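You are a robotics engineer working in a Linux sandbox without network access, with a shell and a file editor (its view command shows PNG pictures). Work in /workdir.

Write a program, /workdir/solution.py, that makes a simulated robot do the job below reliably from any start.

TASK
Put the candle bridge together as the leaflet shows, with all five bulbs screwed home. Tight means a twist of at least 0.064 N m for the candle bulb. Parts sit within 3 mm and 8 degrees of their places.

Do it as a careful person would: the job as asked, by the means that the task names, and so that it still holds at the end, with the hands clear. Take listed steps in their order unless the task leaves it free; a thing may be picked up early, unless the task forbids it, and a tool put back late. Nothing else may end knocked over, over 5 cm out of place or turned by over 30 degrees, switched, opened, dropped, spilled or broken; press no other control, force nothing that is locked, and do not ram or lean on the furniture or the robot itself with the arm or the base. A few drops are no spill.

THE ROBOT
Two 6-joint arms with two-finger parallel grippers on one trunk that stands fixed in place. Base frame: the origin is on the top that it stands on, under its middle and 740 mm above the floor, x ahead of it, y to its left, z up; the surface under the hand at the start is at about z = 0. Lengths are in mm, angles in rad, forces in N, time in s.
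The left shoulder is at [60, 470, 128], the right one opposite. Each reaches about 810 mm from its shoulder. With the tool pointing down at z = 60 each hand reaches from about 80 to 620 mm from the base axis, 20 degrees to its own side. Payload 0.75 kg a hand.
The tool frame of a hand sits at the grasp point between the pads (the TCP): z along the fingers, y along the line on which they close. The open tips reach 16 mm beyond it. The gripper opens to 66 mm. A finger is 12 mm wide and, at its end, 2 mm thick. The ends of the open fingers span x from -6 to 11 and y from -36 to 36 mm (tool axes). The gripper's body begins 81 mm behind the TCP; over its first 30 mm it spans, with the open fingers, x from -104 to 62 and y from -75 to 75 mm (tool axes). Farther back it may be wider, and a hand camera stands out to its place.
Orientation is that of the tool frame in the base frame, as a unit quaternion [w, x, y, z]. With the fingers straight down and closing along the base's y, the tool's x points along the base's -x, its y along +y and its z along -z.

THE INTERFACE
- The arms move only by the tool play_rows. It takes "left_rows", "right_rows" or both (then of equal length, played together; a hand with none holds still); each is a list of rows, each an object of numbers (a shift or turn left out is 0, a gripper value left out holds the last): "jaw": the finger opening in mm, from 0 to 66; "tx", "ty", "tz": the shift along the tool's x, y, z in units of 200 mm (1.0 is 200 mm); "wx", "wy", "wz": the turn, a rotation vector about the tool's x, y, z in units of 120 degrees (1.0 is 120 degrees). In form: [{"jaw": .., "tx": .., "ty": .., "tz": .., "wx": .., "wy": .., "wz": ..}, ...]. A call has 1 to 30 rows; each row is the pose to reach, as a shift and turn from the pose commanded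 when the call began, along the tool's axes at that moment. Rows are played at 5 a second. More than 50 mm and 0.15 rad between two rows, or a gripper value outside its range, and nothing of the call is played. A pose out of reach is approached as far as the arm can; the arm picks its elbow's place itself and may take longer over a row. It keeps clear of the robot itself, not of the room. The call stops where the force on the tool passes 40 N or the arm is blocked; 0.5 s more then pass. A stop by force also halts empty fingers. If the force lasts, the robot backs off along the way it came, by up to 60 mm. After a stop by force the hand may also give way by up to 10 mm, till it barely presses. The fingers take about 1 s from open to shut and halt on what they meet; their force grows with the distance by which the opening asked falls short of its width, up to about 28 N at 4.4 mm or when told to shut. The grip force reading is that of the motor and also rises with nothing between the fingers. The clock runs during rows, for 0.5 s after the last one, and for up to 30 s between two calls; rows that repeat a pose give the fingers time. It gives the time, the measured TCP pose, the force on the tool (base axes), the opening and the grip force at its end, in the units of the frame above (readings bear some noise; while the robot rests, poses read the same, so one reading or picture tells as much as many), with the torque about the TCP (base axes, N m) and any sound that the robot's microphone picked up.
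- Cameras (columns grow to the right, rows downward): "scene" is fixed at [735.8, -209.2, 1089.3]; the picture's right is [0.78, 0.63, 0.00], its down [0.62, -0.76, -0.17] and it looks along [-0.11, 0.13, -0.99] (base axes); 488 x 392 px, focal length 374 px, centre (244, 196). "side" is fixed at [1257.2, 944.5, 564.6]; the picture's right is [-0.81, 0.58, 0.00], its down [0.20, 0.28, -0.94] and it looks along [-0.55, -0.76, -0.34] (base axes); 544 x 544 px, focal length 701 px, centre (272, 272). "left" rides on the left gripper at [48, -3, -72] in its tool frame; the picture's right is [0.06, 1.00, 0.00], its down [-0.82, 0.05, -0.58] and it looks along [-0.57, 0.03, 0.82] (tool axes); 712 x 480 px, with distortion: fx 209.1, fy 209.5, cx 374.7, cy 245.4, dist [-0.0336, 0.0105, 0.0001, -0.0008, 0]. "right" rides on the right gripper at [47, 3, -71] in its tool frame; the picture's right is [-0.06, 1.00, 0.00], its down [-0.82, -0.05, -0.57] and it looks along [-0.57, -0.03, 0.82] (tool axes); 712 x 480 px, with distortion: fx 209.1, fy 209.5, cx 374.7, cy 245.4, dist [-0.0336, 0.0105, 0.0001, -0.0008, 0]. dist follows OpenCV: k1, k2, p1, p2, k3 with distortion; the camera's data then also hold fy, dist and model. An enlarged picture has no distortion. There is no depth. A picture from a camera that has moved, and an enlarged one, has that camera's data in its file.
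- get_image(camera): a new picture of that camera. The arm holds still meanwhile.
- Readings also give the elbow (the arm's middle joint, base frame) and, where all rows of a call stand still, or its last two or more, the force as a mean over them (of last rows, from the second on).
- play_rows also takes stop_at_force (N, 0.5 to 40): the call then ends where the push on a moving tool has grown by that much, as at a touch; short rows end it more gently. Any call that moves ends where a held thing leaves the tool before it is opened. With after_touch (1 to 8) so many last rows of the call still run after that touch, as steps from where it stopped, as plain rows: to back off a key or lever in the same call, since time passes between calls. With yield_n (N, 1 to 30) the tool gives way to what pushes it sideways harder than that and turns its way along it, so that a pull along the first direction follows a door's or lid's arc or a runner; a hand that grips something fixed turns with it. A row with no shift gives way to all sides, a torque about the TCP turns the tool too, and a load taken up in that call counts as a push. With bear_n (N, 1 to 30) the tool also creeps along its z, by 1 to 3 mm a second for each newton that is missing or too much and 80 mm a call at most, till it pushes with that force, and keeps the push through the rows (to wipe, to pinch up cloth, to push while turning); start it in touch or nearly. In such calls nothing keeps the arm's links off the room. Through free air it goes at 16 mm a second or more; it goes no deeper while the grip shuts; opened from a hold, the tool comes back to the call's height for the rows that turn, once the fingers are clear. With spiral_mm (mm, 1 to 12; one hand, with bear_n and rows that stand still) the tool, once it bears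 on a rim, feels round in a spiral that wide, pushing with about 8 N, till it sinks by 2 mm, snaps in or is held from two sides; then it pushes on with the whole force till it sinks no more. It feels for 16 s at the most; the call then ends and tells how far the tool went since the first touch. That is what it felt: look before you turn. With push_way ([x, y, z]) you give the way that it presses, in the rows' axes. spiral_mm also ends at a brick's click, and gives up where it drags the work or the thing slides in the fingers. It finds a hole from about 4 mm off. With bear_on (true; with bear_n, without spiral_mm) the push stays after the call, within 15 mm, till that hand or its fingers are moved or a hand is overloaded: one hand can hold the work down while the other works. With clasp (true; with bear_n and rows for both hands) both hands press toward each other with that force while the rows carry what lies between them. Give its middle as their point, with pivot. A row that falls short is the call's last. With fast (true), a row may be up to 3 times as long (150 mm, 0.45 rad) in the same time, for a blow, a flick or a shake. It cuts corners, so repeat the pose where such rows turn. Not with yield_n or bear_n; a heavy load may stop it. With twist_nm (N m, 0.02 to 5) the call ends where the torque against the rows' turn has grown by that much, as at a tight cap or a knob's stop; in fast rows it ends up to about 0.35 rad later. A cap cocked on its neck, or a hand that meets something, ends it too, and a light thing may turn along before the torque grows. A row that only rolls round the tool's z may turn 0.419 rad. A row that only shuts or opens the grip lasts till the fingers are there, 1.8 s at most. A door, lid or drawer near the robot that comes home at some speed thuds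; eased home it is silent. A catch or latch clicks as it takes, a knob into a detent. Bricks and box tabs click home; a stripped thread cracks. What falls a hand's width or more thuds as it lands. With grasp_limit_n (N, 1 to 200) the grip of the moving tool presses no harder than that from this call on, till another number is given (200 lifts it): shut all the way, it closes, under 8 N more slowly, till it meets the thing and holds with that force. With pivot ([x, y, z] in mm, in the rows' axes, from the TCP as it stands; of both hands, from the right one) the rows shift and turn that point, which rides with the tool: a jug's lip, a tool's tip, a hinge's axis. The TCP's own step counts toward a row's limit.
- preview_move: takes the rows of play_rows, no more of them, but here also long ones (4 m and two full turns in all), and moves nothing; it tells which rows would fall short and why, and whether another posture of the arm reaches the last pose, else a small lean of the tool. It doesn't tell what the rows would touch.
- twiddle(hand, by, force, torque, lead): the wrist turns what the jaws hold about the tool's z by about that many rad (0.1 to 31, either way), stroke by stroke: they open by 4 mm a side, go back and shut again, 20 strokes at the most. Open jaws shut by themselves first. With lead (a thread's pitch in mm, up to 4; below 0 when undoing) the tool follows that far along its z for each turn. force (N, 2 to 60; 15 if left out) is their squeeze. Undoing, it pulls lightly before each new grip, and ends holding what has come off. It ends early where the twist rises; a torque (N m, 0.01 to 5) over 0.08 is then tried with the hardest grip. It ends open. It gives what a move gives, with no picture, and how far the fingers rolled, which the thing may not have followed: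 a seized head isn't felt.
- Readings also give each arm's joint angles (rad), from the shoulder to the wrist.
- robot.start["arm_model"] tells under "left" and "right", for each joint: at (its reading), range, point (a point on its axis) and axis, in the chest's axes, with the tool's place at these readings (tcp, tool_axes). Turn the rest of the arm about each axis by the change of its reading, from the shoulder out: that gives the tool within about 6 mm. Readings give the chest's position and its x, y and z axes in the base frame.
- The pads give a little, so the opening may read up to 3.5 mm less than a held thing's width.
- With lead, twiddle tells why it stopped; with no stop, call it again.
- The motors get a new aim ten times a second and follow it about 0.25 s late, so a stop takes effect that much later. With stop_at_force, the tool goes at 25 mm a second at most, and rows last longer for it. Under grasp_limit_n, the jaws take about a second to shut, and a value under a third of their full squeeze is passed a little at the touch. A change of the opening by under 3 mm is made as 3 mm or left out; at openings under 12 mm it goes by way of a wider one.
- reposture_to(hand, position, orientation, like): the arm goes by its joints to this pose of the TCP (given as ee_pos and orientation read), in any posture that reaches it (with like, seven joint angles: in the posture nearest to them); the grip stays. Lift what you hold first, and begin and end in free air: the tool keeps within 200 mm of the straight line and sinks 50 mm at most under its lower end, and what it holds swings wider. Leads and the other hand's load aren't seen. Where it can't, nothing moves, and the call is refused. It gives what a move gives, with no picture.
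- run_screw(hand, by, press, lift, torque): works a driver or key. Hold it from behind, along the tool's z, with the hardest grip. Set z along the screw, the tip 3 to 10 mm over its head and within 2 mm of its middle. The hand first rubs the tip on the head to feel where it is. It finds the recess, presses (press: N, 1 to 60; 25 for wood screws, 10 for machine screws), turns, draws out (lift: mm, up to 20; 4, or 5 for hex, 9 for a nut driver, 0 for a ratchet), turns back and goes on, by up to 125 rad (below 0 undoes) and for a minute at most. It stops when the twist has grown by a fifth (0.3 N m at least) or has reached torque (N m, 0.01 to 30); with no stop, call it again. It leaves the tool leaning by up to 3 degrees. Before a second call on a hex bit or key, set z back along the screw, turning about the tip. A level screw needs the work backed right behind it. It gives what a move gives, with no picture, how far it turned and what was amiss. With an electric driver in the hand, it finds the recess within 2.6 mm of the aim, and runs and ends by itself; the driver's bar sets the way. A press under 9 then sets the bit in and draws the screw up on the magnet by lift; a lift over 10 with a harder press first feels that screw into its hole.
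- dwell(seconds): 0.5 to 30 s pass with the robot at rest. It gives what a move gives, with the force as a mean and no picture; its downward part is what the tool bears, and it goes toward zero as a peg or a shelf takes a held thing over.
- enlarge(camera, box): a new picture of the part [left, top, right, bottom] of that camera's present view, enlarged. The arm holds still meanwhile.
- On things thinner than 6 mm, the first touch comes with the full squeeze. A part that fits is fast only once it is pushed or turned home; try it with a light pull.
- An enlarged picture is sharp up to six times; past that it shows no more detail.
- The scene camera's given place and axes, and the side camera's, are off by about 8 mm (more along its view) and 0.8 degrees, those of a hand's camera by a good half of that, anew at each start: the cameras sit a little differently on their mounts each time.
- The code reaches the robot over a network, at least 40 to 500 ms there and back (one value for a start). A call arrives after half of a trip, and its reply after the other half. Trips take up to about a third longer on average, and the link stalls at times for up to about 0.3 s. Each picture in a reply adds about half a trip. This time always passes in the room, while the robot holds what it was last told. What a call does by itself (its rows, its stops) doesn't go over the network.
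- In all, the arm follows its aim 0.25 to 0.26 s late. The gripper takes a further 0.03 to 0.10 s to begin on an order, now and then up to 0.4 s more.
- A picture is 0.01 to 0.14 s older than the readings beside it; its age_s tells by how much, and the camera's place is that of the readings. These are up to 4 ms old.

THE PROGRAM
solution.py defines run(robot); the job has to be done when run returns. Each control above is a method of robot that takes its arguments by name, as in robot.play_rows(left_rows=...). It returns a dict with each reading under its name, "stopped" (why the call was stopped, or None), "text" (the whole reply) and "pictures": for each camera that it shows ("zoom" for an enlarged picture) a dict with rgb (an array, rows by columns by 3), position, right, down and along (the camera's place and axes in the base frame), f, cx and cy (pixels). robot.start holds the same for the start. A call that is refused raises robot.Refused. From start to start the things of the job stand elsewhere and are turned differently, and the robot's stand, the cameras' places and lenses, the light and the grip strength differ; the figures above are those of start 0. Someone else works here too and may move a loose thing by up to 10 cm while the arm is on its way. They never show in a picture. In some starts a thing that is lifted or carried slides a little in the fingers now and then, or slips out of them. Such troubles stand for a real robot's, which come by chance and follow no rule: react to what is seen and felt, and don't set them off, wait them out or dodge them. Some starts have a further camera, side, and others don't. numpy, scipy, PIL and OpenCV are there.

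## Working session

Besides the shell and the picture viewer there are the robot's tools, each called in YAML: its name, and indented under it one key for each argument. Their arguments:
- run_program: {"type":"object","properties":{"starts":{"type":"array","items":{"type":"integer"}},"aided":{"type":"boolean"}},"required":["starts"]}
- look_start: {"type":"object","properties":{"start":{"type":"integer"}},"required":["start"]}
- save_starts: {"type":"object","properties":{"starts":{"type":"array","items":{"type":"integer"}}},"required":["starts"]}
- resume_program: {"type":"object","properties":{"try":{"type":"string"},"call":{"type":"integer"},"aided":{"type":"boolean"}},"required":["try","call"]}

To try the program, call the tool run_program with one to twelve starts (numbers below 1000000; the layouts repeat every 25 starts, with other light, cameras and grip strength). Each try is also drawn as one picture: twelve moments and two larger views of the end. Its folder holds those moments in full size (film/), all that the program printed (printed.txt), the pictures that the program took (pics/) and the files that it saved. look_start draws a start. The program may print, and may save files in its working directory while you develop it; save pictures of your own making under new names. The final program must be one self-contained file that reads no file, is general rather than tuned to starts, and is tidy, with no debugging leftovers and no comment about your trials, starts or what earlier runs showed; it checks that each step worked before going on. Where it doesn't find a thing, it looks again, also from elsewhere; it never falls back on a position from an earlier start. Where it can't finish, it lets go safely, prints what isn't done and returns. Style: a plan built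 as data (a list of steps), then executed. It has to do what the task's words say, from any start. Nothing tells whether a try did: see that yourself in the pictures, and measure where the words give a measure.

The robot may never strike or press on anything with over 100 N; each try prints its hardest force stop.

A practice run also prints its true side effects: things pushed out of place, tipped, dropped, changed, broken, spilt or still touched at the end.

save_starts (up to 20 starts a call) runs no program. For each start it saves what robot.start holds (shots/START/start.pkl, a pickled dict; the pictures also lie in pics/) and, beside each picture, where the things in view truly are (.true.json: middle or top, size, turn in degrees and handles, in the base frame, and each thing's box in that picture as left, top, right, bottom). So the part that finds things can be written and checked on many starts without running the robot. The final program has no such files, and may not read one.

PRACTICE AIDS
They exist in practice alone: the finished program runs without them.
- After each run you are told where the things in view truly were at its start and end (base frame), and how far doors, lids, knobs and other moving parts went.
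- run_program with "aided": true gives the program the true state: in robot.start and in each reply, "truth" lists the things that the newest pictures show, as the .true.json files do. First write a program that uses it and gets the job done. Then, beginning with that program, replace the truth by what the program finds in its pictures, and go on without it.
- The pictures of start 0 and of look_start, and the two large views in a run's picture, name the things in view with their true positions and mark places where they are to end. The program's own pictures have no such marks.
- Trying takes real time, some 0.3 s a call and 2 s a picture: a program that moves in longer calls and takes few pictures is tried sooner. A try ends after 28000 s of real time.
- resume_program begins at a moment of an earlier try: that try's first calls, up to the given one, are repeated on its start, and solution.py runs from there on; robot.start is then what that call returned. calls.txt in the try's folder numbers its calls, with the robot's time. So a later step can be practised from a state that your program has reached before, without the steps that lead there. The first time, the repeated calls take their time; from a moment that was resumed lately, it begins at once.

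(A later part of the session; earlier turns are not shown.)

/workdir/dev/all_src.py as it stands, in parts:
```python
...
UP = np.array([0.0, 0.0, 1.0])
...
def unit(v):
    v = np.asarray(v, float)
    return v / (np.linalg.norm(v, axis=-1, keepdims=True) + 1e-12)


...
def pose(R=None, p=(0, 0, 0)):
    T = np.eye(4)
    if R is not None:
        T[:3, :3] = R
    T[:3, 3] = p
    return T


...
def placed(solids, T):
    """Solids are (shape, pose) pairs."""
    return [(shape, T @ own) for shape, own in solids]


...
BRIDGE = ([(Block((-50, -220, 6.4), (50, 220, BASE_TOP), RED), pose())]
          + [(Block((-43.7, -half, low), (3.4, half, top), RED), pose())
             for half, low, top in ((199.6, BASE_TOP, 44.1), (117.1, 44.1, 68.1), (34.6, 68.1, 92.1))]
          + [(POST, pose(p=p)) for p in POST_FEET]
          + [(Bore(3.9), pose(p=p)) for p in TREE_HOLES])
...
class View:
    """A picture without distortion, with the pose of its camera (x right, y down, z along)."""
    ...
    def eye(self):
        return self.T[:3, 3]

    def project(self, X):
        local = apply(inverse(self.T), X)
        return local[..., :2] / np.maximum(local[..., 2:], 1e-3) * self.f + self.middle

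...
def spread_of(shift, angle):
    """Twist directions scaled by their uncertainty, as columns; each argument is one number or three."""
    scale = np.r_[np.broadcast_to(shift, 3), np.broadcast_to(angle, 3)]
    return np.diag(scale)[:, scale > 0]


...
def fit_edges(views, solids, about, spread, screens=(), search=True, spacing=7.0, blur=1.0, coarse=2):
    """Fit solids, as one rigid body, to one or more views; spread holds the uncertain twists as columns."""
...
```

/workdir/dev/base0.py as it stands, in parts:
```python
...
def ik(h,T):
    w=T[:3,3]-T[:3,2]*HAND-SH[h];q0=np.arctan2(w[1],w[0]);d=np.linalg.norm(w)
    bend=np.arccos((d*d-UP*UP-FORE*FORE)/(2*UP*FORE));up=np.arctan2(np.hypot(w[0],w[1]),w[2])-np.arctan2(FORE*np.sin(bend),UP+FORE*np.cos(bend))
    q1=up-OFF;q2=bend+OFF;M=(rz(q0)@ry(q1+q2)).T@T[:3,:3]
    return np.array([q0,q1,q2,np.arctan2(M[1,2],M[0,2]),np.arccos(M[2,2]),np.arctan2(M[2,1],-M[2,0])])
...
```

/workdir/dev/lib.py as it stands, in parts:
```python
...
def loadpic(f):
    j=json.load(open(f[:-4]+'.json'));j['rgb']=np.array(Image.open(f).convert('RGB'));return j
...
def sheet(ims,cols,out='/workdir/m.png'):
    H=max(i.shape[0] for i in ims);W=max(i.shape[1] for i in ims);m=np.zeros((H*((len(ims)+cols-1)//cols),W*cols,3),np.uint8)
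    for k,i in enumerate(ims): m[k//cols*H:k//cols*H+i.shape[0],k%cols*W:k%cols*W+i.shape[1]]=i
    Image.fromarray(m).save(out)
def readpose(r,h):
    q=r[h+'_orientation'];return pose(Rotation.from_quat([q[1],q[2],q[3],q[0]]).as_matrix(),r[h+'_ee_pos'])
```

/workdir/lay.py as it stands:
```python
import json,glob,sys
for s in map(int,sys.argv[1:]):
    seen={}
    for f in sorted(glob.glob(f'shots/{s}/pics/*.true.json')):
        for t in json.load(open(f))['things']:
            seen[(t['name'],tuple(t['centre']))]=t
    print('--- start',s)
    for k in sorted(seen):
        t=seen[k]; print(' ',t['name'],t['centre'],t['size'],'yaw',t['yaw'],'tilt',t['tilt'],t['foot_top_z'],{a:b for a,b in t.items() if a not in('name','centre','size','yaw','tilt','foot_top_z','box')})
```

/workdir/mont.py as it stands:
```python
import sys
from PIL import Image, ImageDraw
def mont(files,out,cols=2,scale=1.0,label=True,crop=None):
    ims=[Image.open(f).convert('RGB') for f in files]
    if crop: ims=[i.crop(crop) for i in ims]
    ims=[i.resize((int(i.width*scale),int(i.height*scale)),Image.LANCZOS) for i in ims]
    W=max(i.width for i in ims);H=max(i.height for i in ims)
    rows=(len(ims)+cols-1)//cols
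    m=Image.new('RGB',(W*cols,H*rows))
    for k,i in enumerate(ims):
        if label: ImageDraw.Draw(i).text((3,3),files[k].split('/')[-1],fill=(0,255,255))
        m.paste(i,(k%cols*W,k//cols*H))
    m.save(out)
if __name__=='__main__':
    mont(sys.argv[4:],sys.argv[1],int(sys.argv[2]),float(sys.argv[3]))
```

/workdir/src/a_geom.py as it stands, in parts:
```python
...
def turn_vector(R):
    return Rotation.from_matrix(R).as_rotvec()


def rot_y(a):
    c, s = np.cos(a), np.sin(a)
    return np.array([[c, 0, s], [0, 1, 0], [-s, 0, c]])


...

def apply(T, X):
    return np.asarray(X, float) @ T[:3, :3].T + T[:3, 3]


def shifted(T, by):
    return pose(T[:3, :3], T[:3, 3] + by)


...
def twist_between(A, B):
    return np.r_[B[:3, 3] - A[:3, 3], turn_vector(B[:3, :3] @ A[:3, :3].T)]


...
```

View /workdir/start0/pics/000_side.png

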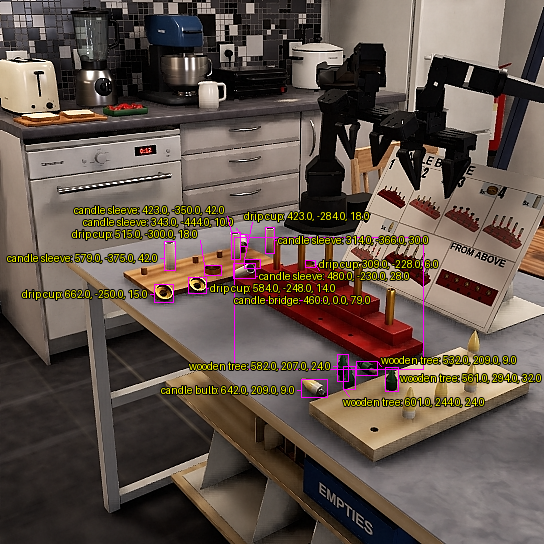

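```bash
cd /workdir; ls runs/004_start0/pics | head -80; cat dev/fit0.py dev/a3.py dev/dimfit.py; python3 lay.py 0; cat solution.py | tail -30
```

```text
000_left.json
000_left.png
000_right.json
000_right.png
000_scene.json
000_scene.png
000_side.json
000_side.png
007_right.json
007_right.png
008_zoom.json
008_zoom.png
009_zoom.json
009_zoom.png
010_zoom.json
010_zoom.png
011_zoom.json
011_zoom.png
012_zoom.json
012_zoom.png
013_zoom.json
013_zoom.png
014_zoom.json
014_zoom.png
015_zoom.json
015_zoom.png
016_zoom.json
016_zoom.png
018_zoom.json
018_zoom.png
019_zoom.json
019_zoom.png
021_zoom.json
021_zoom.png
024_zoom.json
024_zoom.png
026_zoom.json
026_zoom.png
029_zoom.json
029_zoom.png
031_zoom.json
031_zoom.png
034_zoom.json
034_zoom.png
036_zoom.json
036_zoom.png
039_zoom.json
039_zoom.png
041_zoom.json
041_zoom.png
import numpy as np,json
from scipy.optimize import least_squares
from scipy.spatial.transform import Rotation as Rot
np.set_printoptions(precision=2,suppress=True,linewidth=160)
C={k:json.load(open(f'runs/004_start0/pics/0{k}_zoom.json')) for k in(12,13,14,15,16,18)}
def proj(k,X,c):
    j=C[k];R=np.array([j['right'],j['down'],j['along']]);R=R@Rot.from_rotvec(c[:3]/1000).as_matrix()
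    x=R@(np.array(X)+[460,0,0]-np.array(j['position'])-c[3:6]);return np.array([j['f']*x[0]/x[2]+j['cx'],j['f']*x[1]/x[2]+j['cy']])
names='h0 z1 z2 z3 xf xb l1 l2 l3 px sp hx hy0 hy1 t1 t2 zb'.split()
def pts(p):
    h0,z1,z2,z3,xf,xb,l1,l2,l3,px,sp,hx,hy0,hy1,t1,t2,zb=p
    return [(14,(xf,l1,z1),(363,366)),(14,(xb,l1,z1),(458,334)),(14,(xf,l1,h0),(362,427)),(14,(xb,l1,h0),(455,393)),(14,(50,220,h0),(302,489)),(14,(-50,220,h0),(511,411)),(14,(50,220,zb),(300,535)),(14,(-50,220,zb),(508,458)),
    (14,(xf,l2,z2),(201,222)),(14,(xb,l2,z2),(296,193)),(14,(xf,l2,z1),(201,283)),(14,(xf,l3,z3),(53,92)),(14,(xb,l3,z3),(146,66)),(14,(px,2*sp,t1),(351,146)),(14,(px,sp,t2),(193,14)),(14,(hx,hy1,h0),(152,372)),
    (13,(50,-220,h0),(73,289)),(13,(xf,-l1,z1),(190,231)),(13,(px,-2*sp,t1),(281,99)),(13,(px,-sp,t2),(405,94)),(13,(hx,-hy1,h0),(237,350)),(13,(hx,-hy0,h0),(361,416)),(13,(hx,hy0,h0),(497,490)),(13,(xf,-l2,z2),(305,232)),(13,(xf,-l3,z3),(432,232)),(12,(px,0,157),(270,45)),(12,(hx,hy0,h0),(248,244.5)),(14,(px,2*sp,z1),(342,314))]
def res(v):
    r=np.concatenate([proj(k,X,v[:6])-u for k,X,u in pts(v[6:])]);return np.r_[r,v[:3]/14,v[3:6]/8,(v[-1]-0)/1]
s=least_squares(res,np.r_[np.zeros(6),22,47,72,97,5,-45,200,120,40,-20,80,28,40,120,107,132,0])
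print(s.x[:6],dict(zip(names,s.x[6:].round(1).tolist())));print(s.fun)
np.save('dev/side0.npy',s.x[:6])
from lib import *
def fingers(T,w):
    return [(Hull([(x,s*(w/2+y),z) for x,y,z in [(-8,-1,17),(13,-1,17),(-8,4,17),(13,4,17),(-25,-1,-75),(25,-1,-75),(-25,55,-70),(25,55,-70),(-20,60,-45),(22,60,-45)]]),T) for s in(-1,1)]
B=placed(BRIDGE,pose(p=(460,0,0)))
for st in sys.argv[1:]:
    L=pickle.load(open(f'../runs/007_start{st}/log.pkl','rb'));ims=[];out=[];t0=time.time()
    for e in L:
        h=e['cam'];v=View(e['pic']);T0=v.T.copy();Tt=readpose(e['read'],h)
        for it in range(2):
            f=fit_edges([v],B,v.eye.copy(),spread_of(6,.05) if it==0 else spread_of(4,.02),fingers(v.T@inverse(T0)@Tt,40))
            v.T=inverse(f.moved(pose()))@v.T
        d=twist_between(T0,v.T);out.append(dict(h=h,read=e['read'],T0=T0,T=v.T,found=f.found,cov=f.cov,n=f.count))
        ims.append(draw(v,[(B,(0,255,255))],.6,fingers(v.T@inverse(T0)@Tt,40),'%d %.2f'%(len(ims),f.found))[:170])
        if st==sys.argv[1]: print(len(ims)-1,h,'%.2f'%f.found,f.count,d[:3],d[3:]/DEG,np.sqrt(np.diag(f.cov))[:3])
    print(time.time()-t0)
    pickle.dump(out,open(f'br{st}.pkl','wb'))
    if st==sys.argv[1]: sheet(ims[::2],4)
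from lib import *
from scipy.spatial import cKDTree
def dimfit(items,build,p0,iters=3,spacing=5,prior=1.0,eps=.15,verbose=True,blur=1.0):
    """items: dicts view(s), T (object pose), screens, spread. build(p)->solids"""
    names=list(p0);p=np.array([p0[k] for k in names],float)
    for it in range(iters):
        base=build(dict(zip(names,p)));pert=[build(dict(zip(names,p+eps*np.eye(len(p))[k]))) for k in range(len(p))]
        H=np.eye(len(p))/prior**2;g=np.zeros(len(p));rs=[]
        for e in items:
            vs=e['views'];about=e.get('about',e['T'][:3,3]).copy()
            f=fit_edges(vs,placed(base,e['T']),about,e['spread'],e['screens'],search=False,spacing=spacing,blur=blur);e['T']=f.moved(e['T']);e['found']=f.found
            A=[];W=[];r=[]
            for v in vs:
                o=Outline(v,placed(base,e['T']),e['screens'],spacing)
                if len(o.X)<8: continue
                off,worth=o.edges_near(4,blur);sh=worth*np.exp(-.5*(off/(1.0*blur))**2);tot=sh.sum(1);aim=(sh*off).sum(1)/(tot+1e-9);w=tot/(tot+.12)
                Jp=np.einsum('ni,nik->nk',o.normal,o.motion(about))@e['spread'];Jd=np.zeros((len(w),len(p)))
                for k,m in enumerate(pert):
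                    o2=Outline(v,placed(m,e['T']),(),spacing);key=lambda o:np.c_[o.X,o.normal*3,o.owner*100]
                    d,i=cKDTree(key(o2)).query(key(o));dd=np.einsum('ni,ni->n',o2.uv[i]-o.uv,unit(o.normal+o2.normal[i]))/eps
                    lim=2.2*np.linalg.norm(o.slopes,axis=(1,2));bad=np.abs(dd)>lim;Jd[:,k]=np.where(bad,0,dd);w=w*~bad
                A.append(np.c_[Jd,Jp]);W.append(w);r.append(aim)
            if not A: continue
            A=np.vstack(A);W=np.concatenate(W);r=np.concatenate(r);M=A.T@(A*W[:,None]);b=A.T@(W*r);n=len(p);M[n:,n:]+=np.eye(len(M)-n)
            K=M[:n,n:]@np.linalg.inv(M[n:,n:]);H+=M[:n,:n]-K@M[n:,:n];g+=b[:n]-K@b[n:];rs.append(np.sqrt((W*r*r).sum()/W.sum()))
        p=p+1.3*np.linalg.solve(H,g)
        if verbose: print(it,'rms %.3f found %.3f'%(np.mean(rs),np.mean([e['found'] for e in items])),{k:round(float(x),2) for k,x in zip(names,p)},flush=True)
    print('sd',dict(zip(names,np.sqrt(np.diag(np.linalg.inv(H))).round(2).tolist())))
    return dict(zip(names,p))
--- start 0
  candle bridge [460.0, 0.0, 79.0] [440.0, 100.0, 157.0] yaw 90.0 tilt 0 [0.0, 157.0] {}
  candle bulb [642.0, 209.0, 9.0] [18.0, 18.0, 56.0] yaw 1.0 tilt 90 [-2.0, 20.0] {}
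  candle sleeve [314.0, -366.0, 30.0] [22.0, 21.0, 60.0] yaw 178.0 tilt 0 [0.0, 60.0] {}
  candle sleeve [343.0, -444.0, 10.0] [22.0, 21.0, 60.0] yaw 150.0 tilt 90 [-4.0, 25.0] {}
  candle sleeve [423.0, -350.0, 42.0] [22.0, 21.0, 60.0] yaw 176.0 tilt 0 [12.0, 72.0] {}
  candle sleeve [480.0, -230.0, 28.0] [22.0, 21.0, 60.0] yaw -3.0 tilt 59 [2.0, 53.0] {}
  candle sleeve [579.0, -375.0, 42.0] [22.0, 21.0, 60.0] yaw 90.0 tilt 0 [12.0, 72.0] {}
  drip cup [309.0, -228.0, 6.0] [36.0, 34.0, 11.0] yaw -8.0 tilt 0 [0.0, 11.0] {}
  drip cup [423.0, -284.0, 18.0] [36.0, 34.0, 11.0] yaw -152.0 tilt 0 [12.0, 23.0] {}
  drip cup [515.0, -300.0, 18.0] [36.0, 34.0, 11.0] yaw 90.0 tilt 0 [12.0, 23.0] {}
  drip cup [584.0, -248.0, 14.0] [36.0, 34.0, 11.0] yaw 147.0 tilt 34 [-4.0, 32.0] {}
  drip cup [662.0, -250.0, 15.0] [36.0, 34.0, 11.0] yaw 31.0 tilt 38 [-4.0, 35.0] {}
  wooden tree [532.0, 209.0, 9.0] [18.0, 18.0, 47.0] yaw -2.0 tilt 90 [-2.0, 20.0] {}
  wooden tree [561.0, 294.0, 32.0] [18.0, 18.0, 47.0] yaw 88.0 tilt 0 [8.0, 55.0] {}
  wooden tree [582.0, 207.0, 24.0] [18.0, 18.0, 47.0] yaw 65.0 tilt 0 [0.0, 47.0] {}
  wooden tree [601.0, 244.0, 24.0] [18.0, 18.0, 47.0] yaw -101.0 tilt 0 [0.0, 47.0] {}
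def joints(r,h): return np.array(r[h+'_joint angles'])[[0,1,3,4,5,6]]*SG[h]
def jmove(b,h,T,jaw=None,hold=0):
    q0=ik(h,b.cmd[h]);q1=ik(h,T);n=int(np.ceil(max(np.abs(q1-q0).max()/.08,np.linalg.norm(T[:3,3]-b.cmd[h][:3,3])/25,1)))
    P=[fk(h,q0+(q1-q0)*k/n) for k in range(1,n+1)]+[T]*hold
    for i in range(0,len(P),30):
        c=P[i:i+30];b.last=b.r.play_rows(**{h+'_rows':[row(b.cmd[h],X,jaw) for X in c]});b.cmd[h]=c[-1]
        if b.last['stopped']: print('STOP',b.last['stopped'])
def radial(h,p,tilt=0,roll=0,daz=0):
    return tool(p,np.degrees(np.arctan2(p[1]-SH[h][1],p[0]-SH[h][0]))+daz,tilt,roll)
def run(robot):
    b=Bot(robot);h='right';D=[]
    for k in b.cmd: b.cmd[k]=T_of(np.diag([-1.,1,-1]),b.cmd[k][:3,3]+[0,0,6])
    def rep(tag):
        r=b.last;D.append((tag,r['t'],ik(h,b.cmd[h]),joints(r,h),b.cmd[h].copy(),pose(r,h),r[h+'_force'],r[h+'_torque'],b.cmd[h].copy(),r[h+'_elbow']))
    def play(P):
        b.last=robot.play_rows(right_rows=[row(b.cmd[h],X) for X in P]);b.cmd[h]=P[-1]
    b.move('left',tool([330,300,270]))
    T=tool([430,-120,190],40,10);b.move(h,T);A=rz(ik(h,T)[0])
    def again(T,back,fr):
        q=ik(h,T);play([fk(h,q+np.array(back)/1000*f) for f in fr]);rep('')
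    for back,fr in (([-20,-35,-25,-15,15,0],[1,1,.6,.3,.1,0]),([0,0,0,-20,20,0],[1,1,.5,.2,0]),([0,0,-30,-20,20,0],[1,1,.5,.2,0])):
        for k in range(6): again(T,back,fr)
        for k in range(14):
            if back[0]: X=T.copy();X[:3,3]+=A@[.25*k,.25*k,0]
            else: X=fk(h,ik(h,T)+np.array([0,0,0,1.25*k,-1.25*k,0])/1000)
            again(X,back,fr)
    for k in range(16):
        X=T.copy();X[:3,3]+=A@[.25*k,.25*k,0];q=ik(h,X)
        play([fk(h,q+np.array([12,22,18,12,12,0])/1000*f) for f in (-1,-1,.75,.75,-.55,-.55,.4,.4,-.25,-.25,0)]);rep('')
    pickle.dump(D,open('D.pkl','wb'))
```

```bash
cd /workdir; python3 mont.py m.png 3 1 runs/004_start0/pics/01{2,5,6,8,9}_zoom.png runs/004_start0/pics/014_zoom.png; cat runs/004_start0/pics/015_zoom.json; cat shots/0/pics/000_side.true.json | head -50
```

```text
{"position": [1257.2, 944.5, 564.6], "right": [-0.8142, 0.5806, 0.0], "down": [0.1994, 0.2796, -0.9392], "along": [-0.5453, -0.7646, -0.3434], "f": 3815.2, "cx": -152.3, "cy": -342.7, "age_s": 0.1}{"time_s": 0.0, "things": [{"name": "candle bridge", "centre": [460.0, 0.0, 79.0], "size": [440.0, 100.0, 157.0], "yaw": 90.0, "tilt": 0, "foot_top_z": [0.0, 157.0], "box": [234, 237, 423, 369]}, {"name": "drip cup", "centre": [662.0, -250.0, 15.0], "size": [36.0, 34.0, 11.0], "yaw": 31.0, "tilt": 38, "foot_top_z": [-4.0, 35.0], "box": [154, 284, 173, 302]}, {"name": "candle sleeve", "centre": [343.0, -444.0, 10.0], "size": [22.0, 21.0, 60.0], "yaw": 150.0, "tilt": 90, "foot_top_z": [-4.0, 25.0], "box": [240, 234, 247, 246]}, {"name": "drip cup", "centre": [584.0, -248.0, 14.0], "size": [36.0, 34.0, 11.0], "yaw": 147.0, "tilt": 34, "foot_top_z": [-4.0, 32.0], "box": [188, 277, 206, 293]}, {"name": "candle sleeve", "centre": [579.0, -375.0, 42.0], "size":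 [22.0, 21.0, 60.0], "yaw": 90.0, "tilt": 0, "foot_top_z": [12.0, 72.0], "box": [164, 241, 175, 270]}, {"name": "drip cup", "centre": [515.0, -300.0, 18.0], "size": [36.0, 34.0, 11.0], "yaw": 90.0, "tilt": 0, "foot_top_z": [12.0, 23.0], "box": [204, 265, 221, 275]}, {"name": "candle sleeve", "centre": [480.0, -230.0, 28.0], "size": [22.0, 21.0, 60.0], "yaw": -3.0, "tilt": 59, "foot_top_z": [2.0, 53.0], "box": [233, 263, 255, 278]}, {"name": "drip cup", "centre": [423.0, -284.0, 18.0], "size": [36.0, 34.0, 11.0], "yaw": -152.0, "tilt": 0, "foot_top_z": [12.0, 23.0], "box": [244, 259, 260, 268]}, {"name": "candle sleeve", "centre": [423.0, -350.0, 42.0], "size": [22.0, 21.0, 60.0], "yaw": 176.0, "tilt": 0, "foot_top_z": [12.0, 72.0], "box": [231, 232, 240, 259]}, {"name": "drip cup", "centre": [309.0, -228.0, 6.0], "size": [36.0, 34.0, 11.0], "yaw": -8.0, "tilt": 0, "foot_top_z": [0.0, 11.0], "box": [305, 260, 315, 267]}, {"name": "candle sleeve", "centre": [314.0, -366.0, 30.0], "size": [22.0, 21.0, 60.0], "yaw": 178.0, "tilt": 0, "foot_top_z": [0.0, 60.0], "box": [265, 227, 274, 253]}, {"name": "wooden tree", "centre": [582.0, 207.0, 24.0], "size": [18.0, 18.0, 47.0], "yaw": 65.0, "tilt": 0, "foot_top_z": [0.0, 47.0], "box": [337, 354, 348, 381]}, {"name": "wooden tree", "centre": [561.0, 294.0, 32.0], "size": [18.0, 18.0, 47.0], "yaw": 88.0, "tilt": 0, "foot_top_z": [8.0, 55.0], "box": [385, 367, 398, 391]}, {"name": "wooden tree", "centre": [532.0, 209.0, 9.0], "size": [18.0, 18.0, 47.0], "yaw": -2.0, "tilt": 90, "foot_top_z": [-2.0, 20.0], "box": [356, 361, 377, 375]}, {"name": "wooden tree", "centre": [601.0, 244.0, 24.0], "size": [18.0, 18.0, 47.0], "yaw": -101.0, "tilt": 0, "foot_top_z": [0.0, 47.0], "box": [343, 366, 355, 389]}, {"name": "candle bulb", "centre": [642.0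, 209.0, 9.0], "size": [18.0, 18.0, 56.0], "yaw": 1.0, "tilt": 90, "foot_top_z": [-2.0, 20.0], "box": [301, 379, 327, 397]}]}
```

View /workdir/m.png

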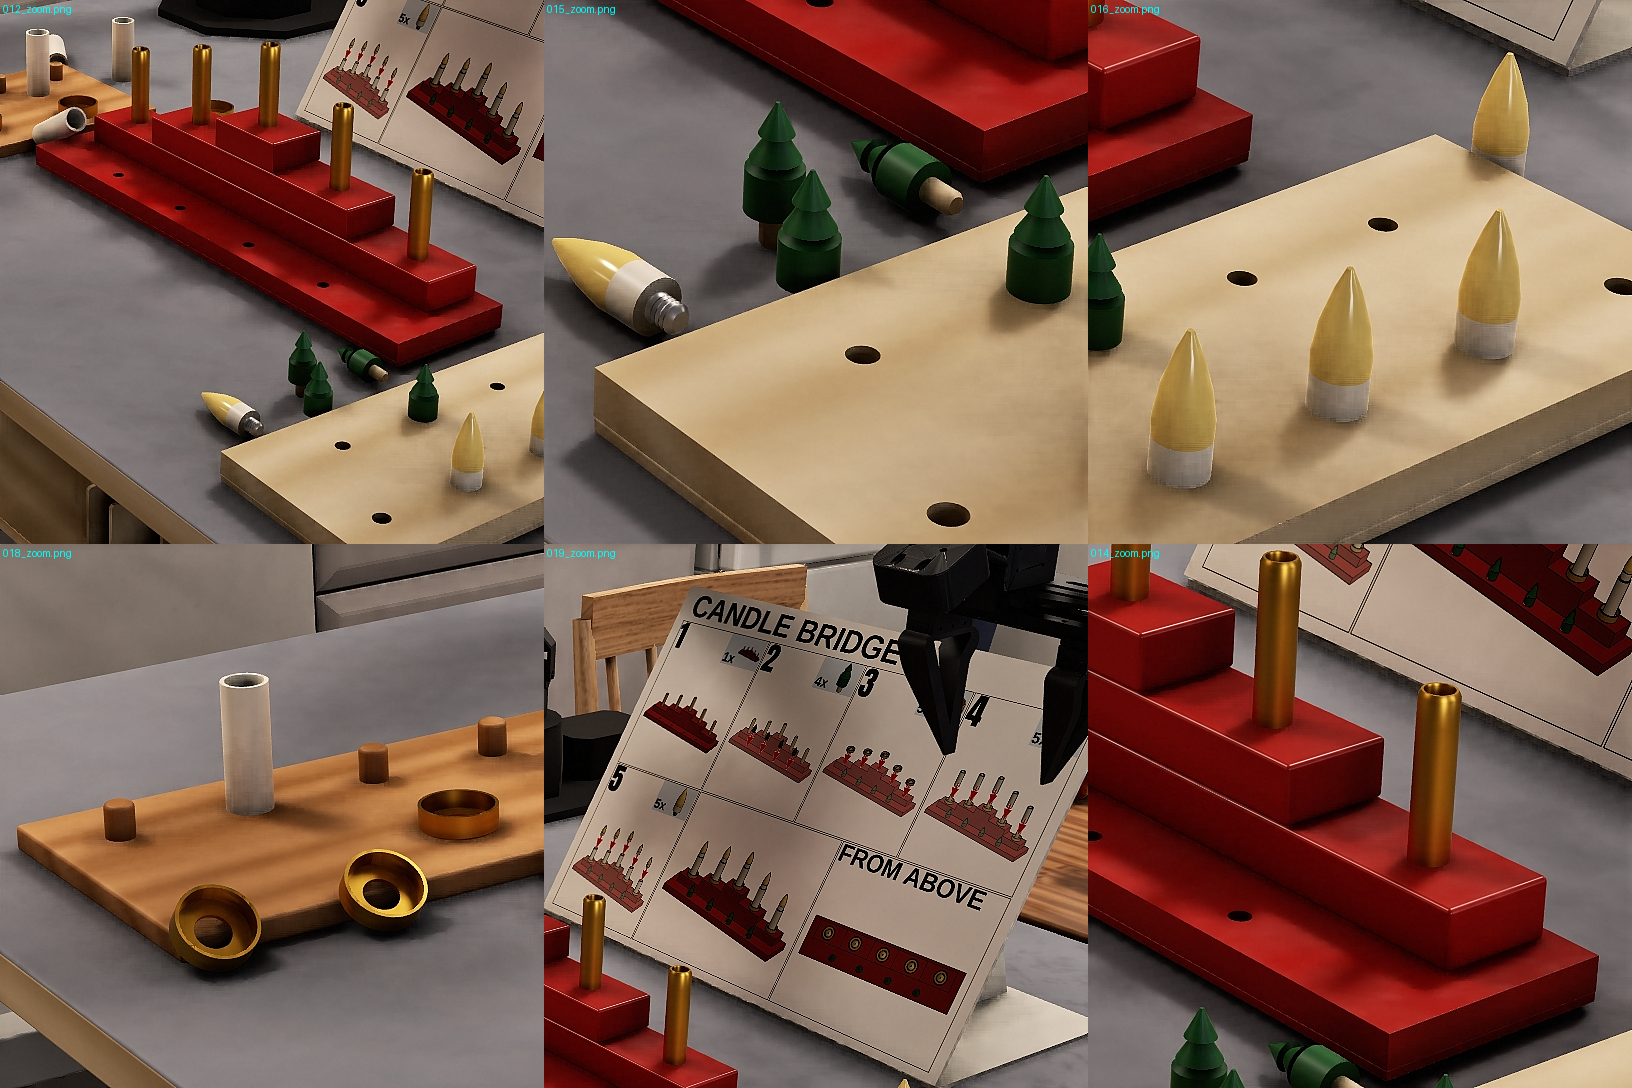

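```bash
cd /workdir/dev; cat > p1.py <<'EOF'
from lib import *
c=np.load('side0.npy')
def sview(k):
    v=View(loadpic(f'../runs/004_start0/pics/0{k}_zoom.png'))
    v.T=pose(Rotation.from_rotvec(c[:3]/1000).as_matrix().T@v.T[:3,:3],v.T[:3,3]+c[3:6]);return v
V={k:sview(k) for k in (12,13,14,15,16,18,19)}
B=placed(BRIDGE,pose(p=(460,0,0)))
f=fit_edges([V[12],V[13],V[14],V[15]],B,np.array([460,0,50.]),spread_of(3,.01),search=False);print(f.twist,f.found)
def grid(v,base,axis,crop,scale=6,hs=range(0,60,5),rs=(-10,-5,0,5,10)):
    # draw an axial ruler
    base=np.array(base,float);axis=unit(axis);side=unit(np.cross(axis,v.eye-base))
    im=cv2.resize(np.clip(v.rgb*1.3,0,255).astype(np.uint8),None,fx=scale,fy=scale,interpolation=cv2.INTER_CUBIC)
    for h in hs:
        for r in rs:
            u=(v.project(base+axis*h+side*r)+.5)*scale
            cv2.circle(im,tuple(u.astype(int)),2,(0,255,255),-1)
        cv2.putText(im,str(h),tuple(u.astype(int)+[6,4]),0,.4,(0,255,255),1)
    u=((v.project(base+axis*np.mean(hs))+.5)*scale).astype(int);im=cv2.copyMakeBorder(im,600,600,600,600,0);u+=600
    return im[u[1]-crop[1]:u[1]+crop[1],u[0]-crop[0]:u[0]+crop[0]]
if __name__=='__main__':
  sheet([grid(V[15],[582,207,0],UP,(230,450),5,range(0,51,5)),grid(V[15],[561,294,8],UP,(230,450),5,range(0,51,5)),grid(V[18],[579,-375,12],UP,(230,450),5,range(0,65,5))],3)
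EOF
python3 p1.py
```

```text
[ 1.33  0.85 -0.27 -0.    0.   -0.  ] 0.77465032536861
```

View /workdir/m.png

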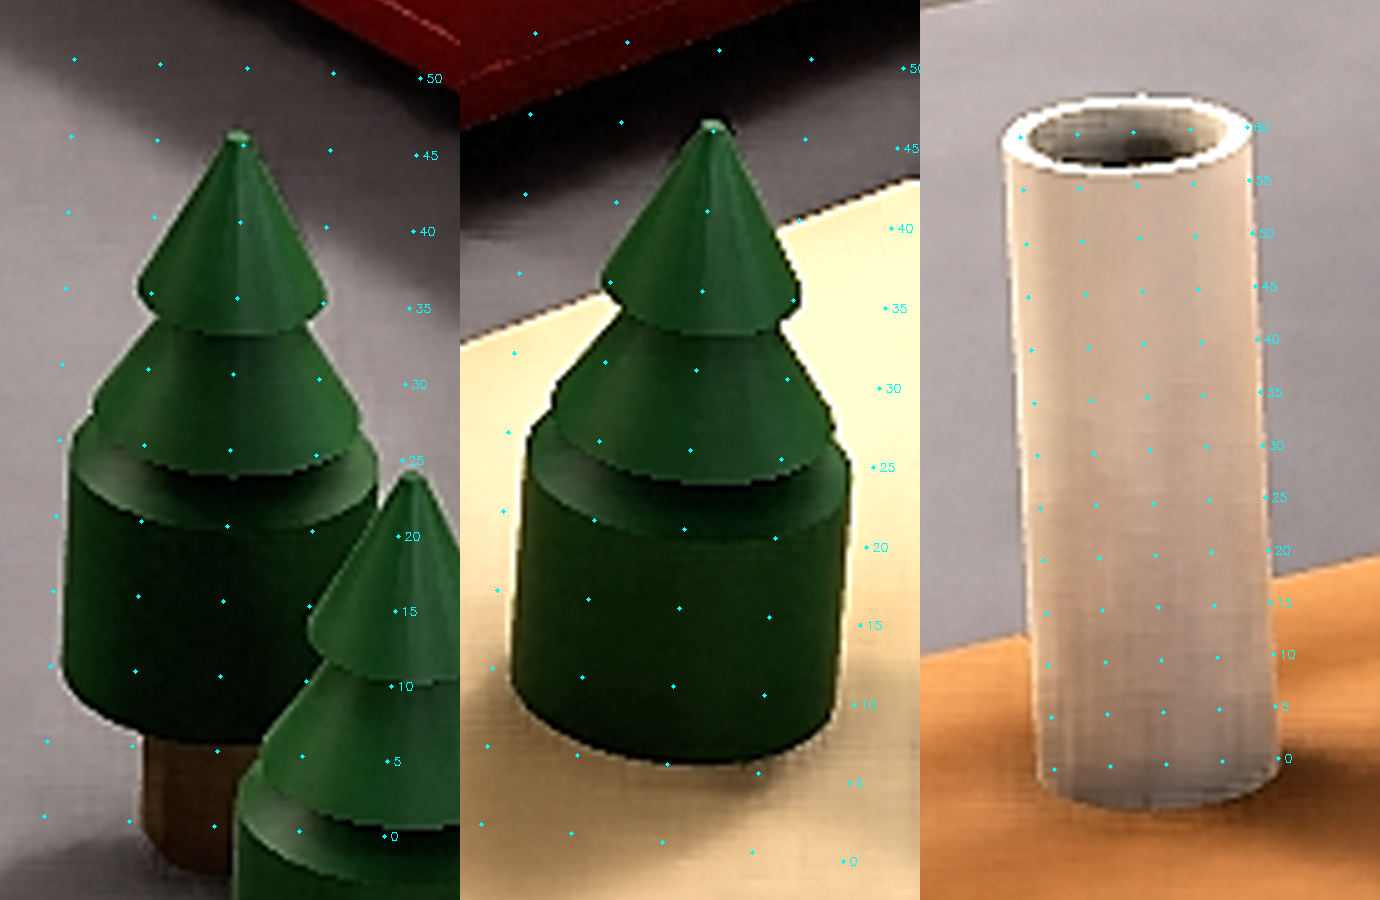

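```bash
cd /workdir; python3 mont.py m.png 4 1 $(for i in 1 2 3 5 7 9 11 13 14 17 20 26; do echo shots/$i/pics/000_scene.png; done)
```

```text
(no output)
```

View /workdir/m.png

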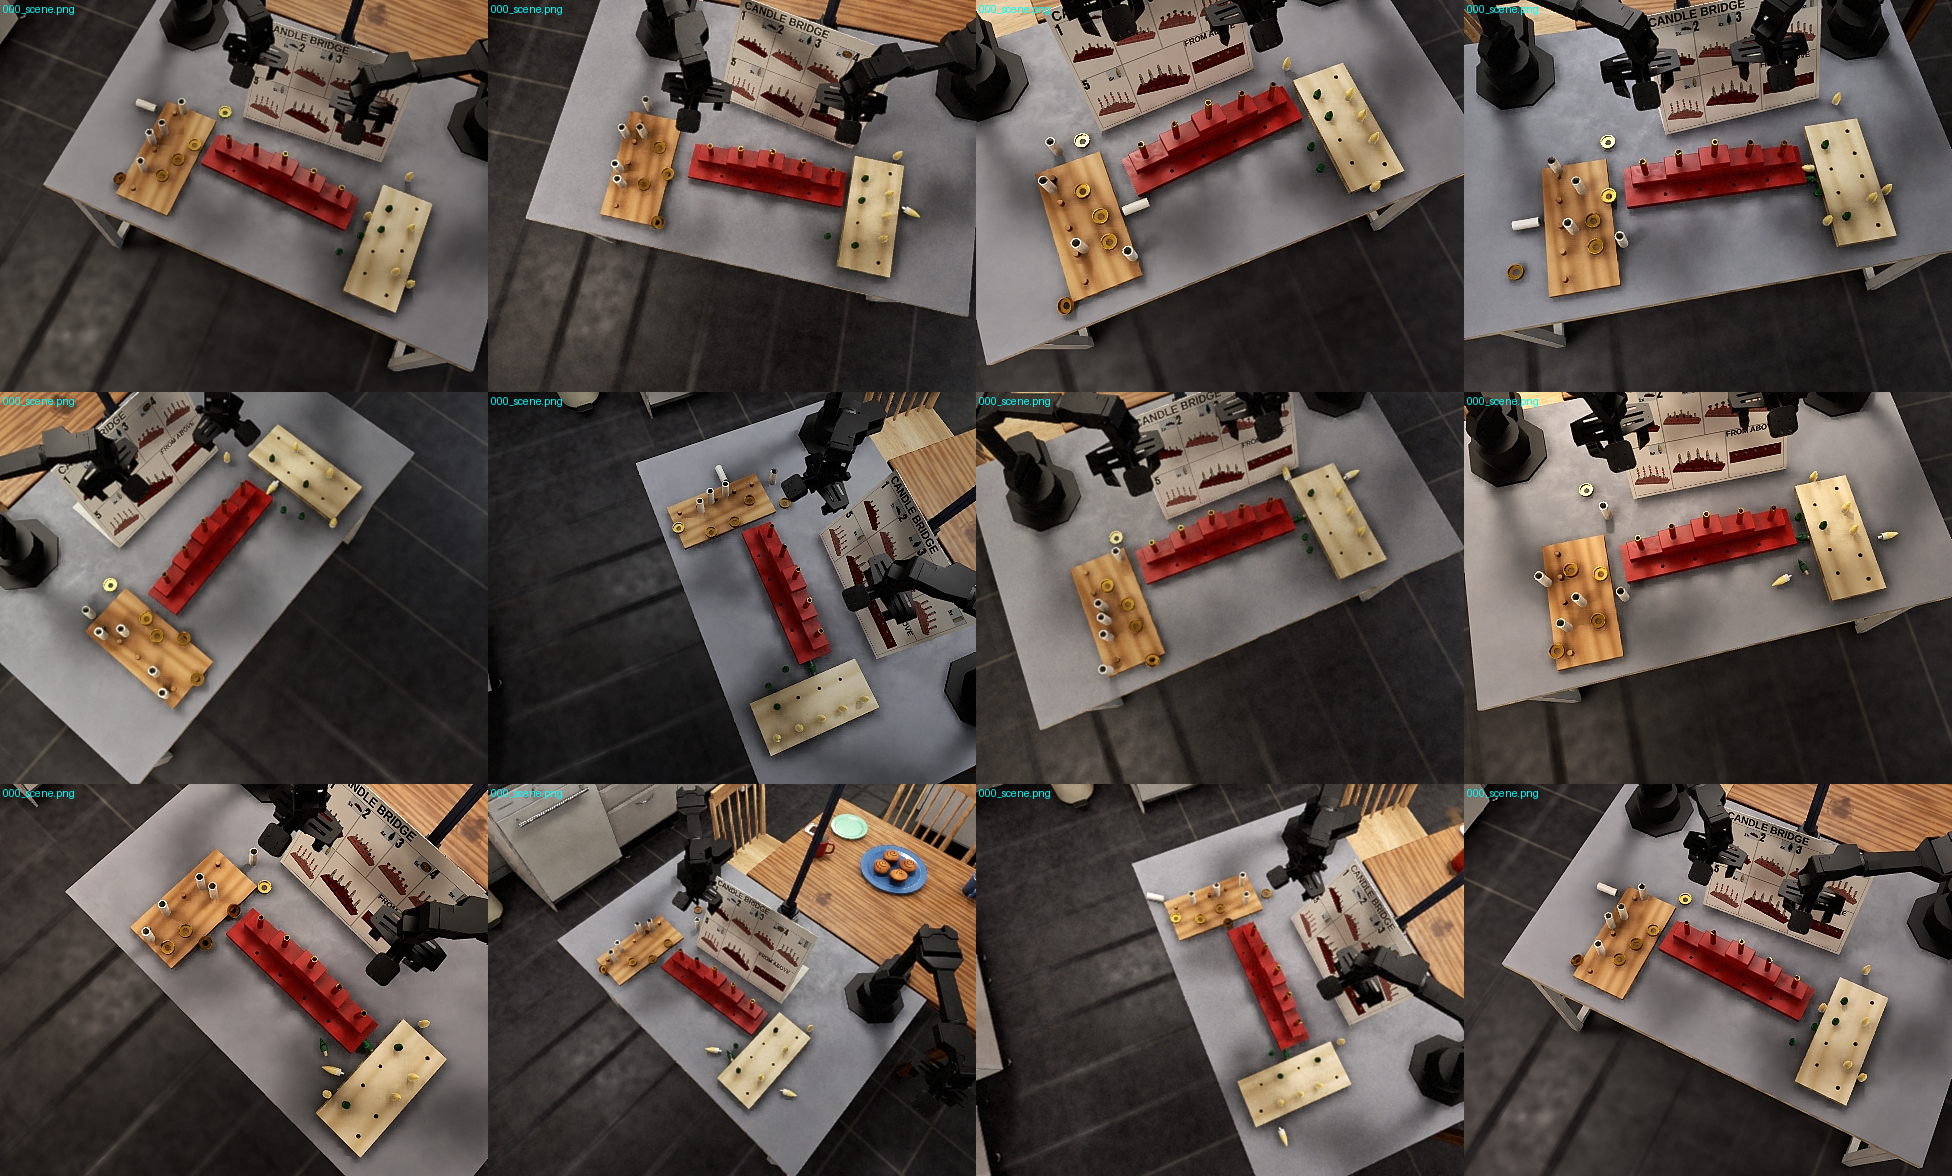

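```bash
cd /workdir; python3 - <<'EOF'
import re
s=open('src/a_geom.py').read()
old=s[s.index('def rot_y(a):'):s.index('def apply(T, X):')]
new='''def rot_about(k, angle):
    """Turns about the k-th axis, for one angle or an array of them."""
    i, j = (k + 1) % 3, (k + 2) % 3
    R = np.zeros(np.shape(angle) + (3, 3))
    R[..., k, k], R[..., i, i], R[..., j, j] = 1, np.cos(angle), np.cos(angle)
    R[..., j, i], R[..., i, j] = np.sin(angle), -np.sin(angle)
    return R


def rot_y(angle):
    return rot_about(1, angle)


def rot_z(angle):
    return rot_about(2, angle)


def pose(R=np.eye(3), p=(0, 0, 0)):
    T = np.zeros(np.broadcast_shapes(np.shape(R)[:-2], np.shape(p)[:-1]) + (4, 4))
    T[..., :3, :3], T[..., :3, 3], T[..., 3, 3] = R, p, 1
    return T


def inverse(T):
    R = np.swapaxes(T[..., :3, :3], -1, -2)
    return pose(R, -(R @ T[..., :3, 3:])[..., 0])


'''
s=s.replace(old,new)
s=s.replace("    return pose(T[:3, :3], T[:3, 3] + by)","    return pose(T[..., :3, :3], T[..., :3, 3] + by)")
s=s.replace("    return np.r_[B[:3, 3] - A[:3, 3], turn_vector(B[:3, :3] @ A[:3, :3].T)]",
"""    turned = turn_vector(B[..., :3, :3] @ np.swapaxes(A[..., :3, :3], -1, -2))
    return np.concatenate([B[..., :3, 3] - A[..., :3, 3], turned], -1)""")
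open('src/a_geom.py','w').write(s)
EOF
cat > dev/a9.py <<'EOF'
from lib import *
import base0 as b0
# lag statistics against gravity moments
rows=[]
for st in (0,6,8):
    L=pickle.load(open(f'../runs/007_start{st}/log.pkl','rb'))
    prev={}
    for e in L:
        h=e['cam'];q=b0.ik(h,readpose(e['read'],h));c=b0.ik(h,e['cmd'][h])
        if h in prev: rows.append((st,h=='left',*q,*(q-c)*1000,*np.sign(c-prev[h])*(np.abs(c-prev[h])>.04)))
        prev[h]=c
R=np.array(rows);print(R.shape)
for st in (0,6,8):
  for l in (0,1):
    M=R[(R[:,0]==st)&(R[:,1]==l)]
    print(st,l,' '.join('[%5.1f±%3.1f %5.1f±%3.1f]'%(M[M[:,14+j]>0,8+j].mean(),M[M[:,14+j]>0,8+j].std(),M[M[:,14+j]<0,8+j].mean(),M[M[:,14+j]<0,8+j].std()) for j in range(6)))
s=pickle.load(open('../shots/3/start.pkl','rb'));print({k:v for k,v in s.items() if k not in('pictures','arm_model','text')})
EOF
cd dev; python3 a9.py
```

```text
(126, 20)
0 0 [ -8.6±2.4  -0.1±3.1] [ -4.9±5.7  15.7±3.6] [ -3.2±4.7   8.5±9.9] [  7.4±6.3  10.0±3.1] [ -0.5±6.6   4.0±3.2] [ -8.9±4.3   3.4±5.3]
0 1 [ -1.9±2.0   5.9±2.0] [ -8.1±3.2  12.3±5.6] [ -2.9±5.3  12.2±5.7] [ -4.9±3.6  -4.3±4.5] [ -1.5±3.4   0.7±4.3] [ -6.1±5.7   8.1±2.8]
6 0 [ -6.0±1.8   3.3±1.7] [ -1.6±4.1  18.9±5.1] [ -9.0±4.1   3.2±7.1] [  0.5±3.7   4.7±2.9] [  2.1±4.9   6.7±3.7] [ -8.9±2.7   6.4±3.0]
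6 1 [  0.7±2.4   5.9±1.3] [ -7.7±3.9  13.0±4.4] [ -3.0±3.9   8.3±7.0] [ -8.3±3.7  -6.7±5.4] [  0.2±5.0   1.8±2.3] [ -3.0±3.1   9.1±4.3]
8 0 [ -8.3±0.9   2.1±2.0] [ -5.7±3.5  14.4±4.6] [ -4.6±2.7   7.5±6.6] [  5.5±4.8   7.9±3.9] [  0.4±3.8   2.3±3.6] [-11.5±2.8   1.7±3.5]
8 1 [ -3.0±1.8   5.7±2.6] [ -7.1±3.6  13.6±4.9] [ -2.7±5.5   8.2±6.6] [ -5.3±3.9  -3.0±3.9] [  0.1±5.3   2.9±1.3] [ -8.0±4.6   5.5±3.0]
{'stopped': None, 't': 0.0, 'left_ee_pos': [334.8, 112.3, 233.4], 'left_orientation': [-0.007, 0.003, 1.0, 0.01], 'left_force': [-0.3, 0.2, 0.4], 'left_torque': [-0.02, -0.01, 0.01], 'left_opening': 66.0, 'left_gripper_force': 0.1, 'left_joint angles': [0.916, 0.349, 0.0, 1.075, 0.0, 1.74, 0.909], 'left_elbow': [157.1, 344.0, 390.1], 'right_ee_pos': [262.3, -120.3, 289.0], 'right_orientation': [-0.005, -0.004, 1.0, -0.009], 'right_force': [-0.1, 0.1, 0.7], 'right_torque': [-0.01, -0.02, -0.02], 'right_opening': 66.0, 'right_gripper_force': 0.2, 'right_joint angles': [1.045, 0.204, 0.0, 1.1, 0.002, 1.861, 1.038], 'right_elbow': [120.0, -367.0, 410.0], 'chest position': [-0.0, 0.0, 127.9], 'chest axes': [[1.0, -0.0002, 0.0], [0.0002, 1.0, 0.0], [0.0, 0.0, 1.0]]}
```

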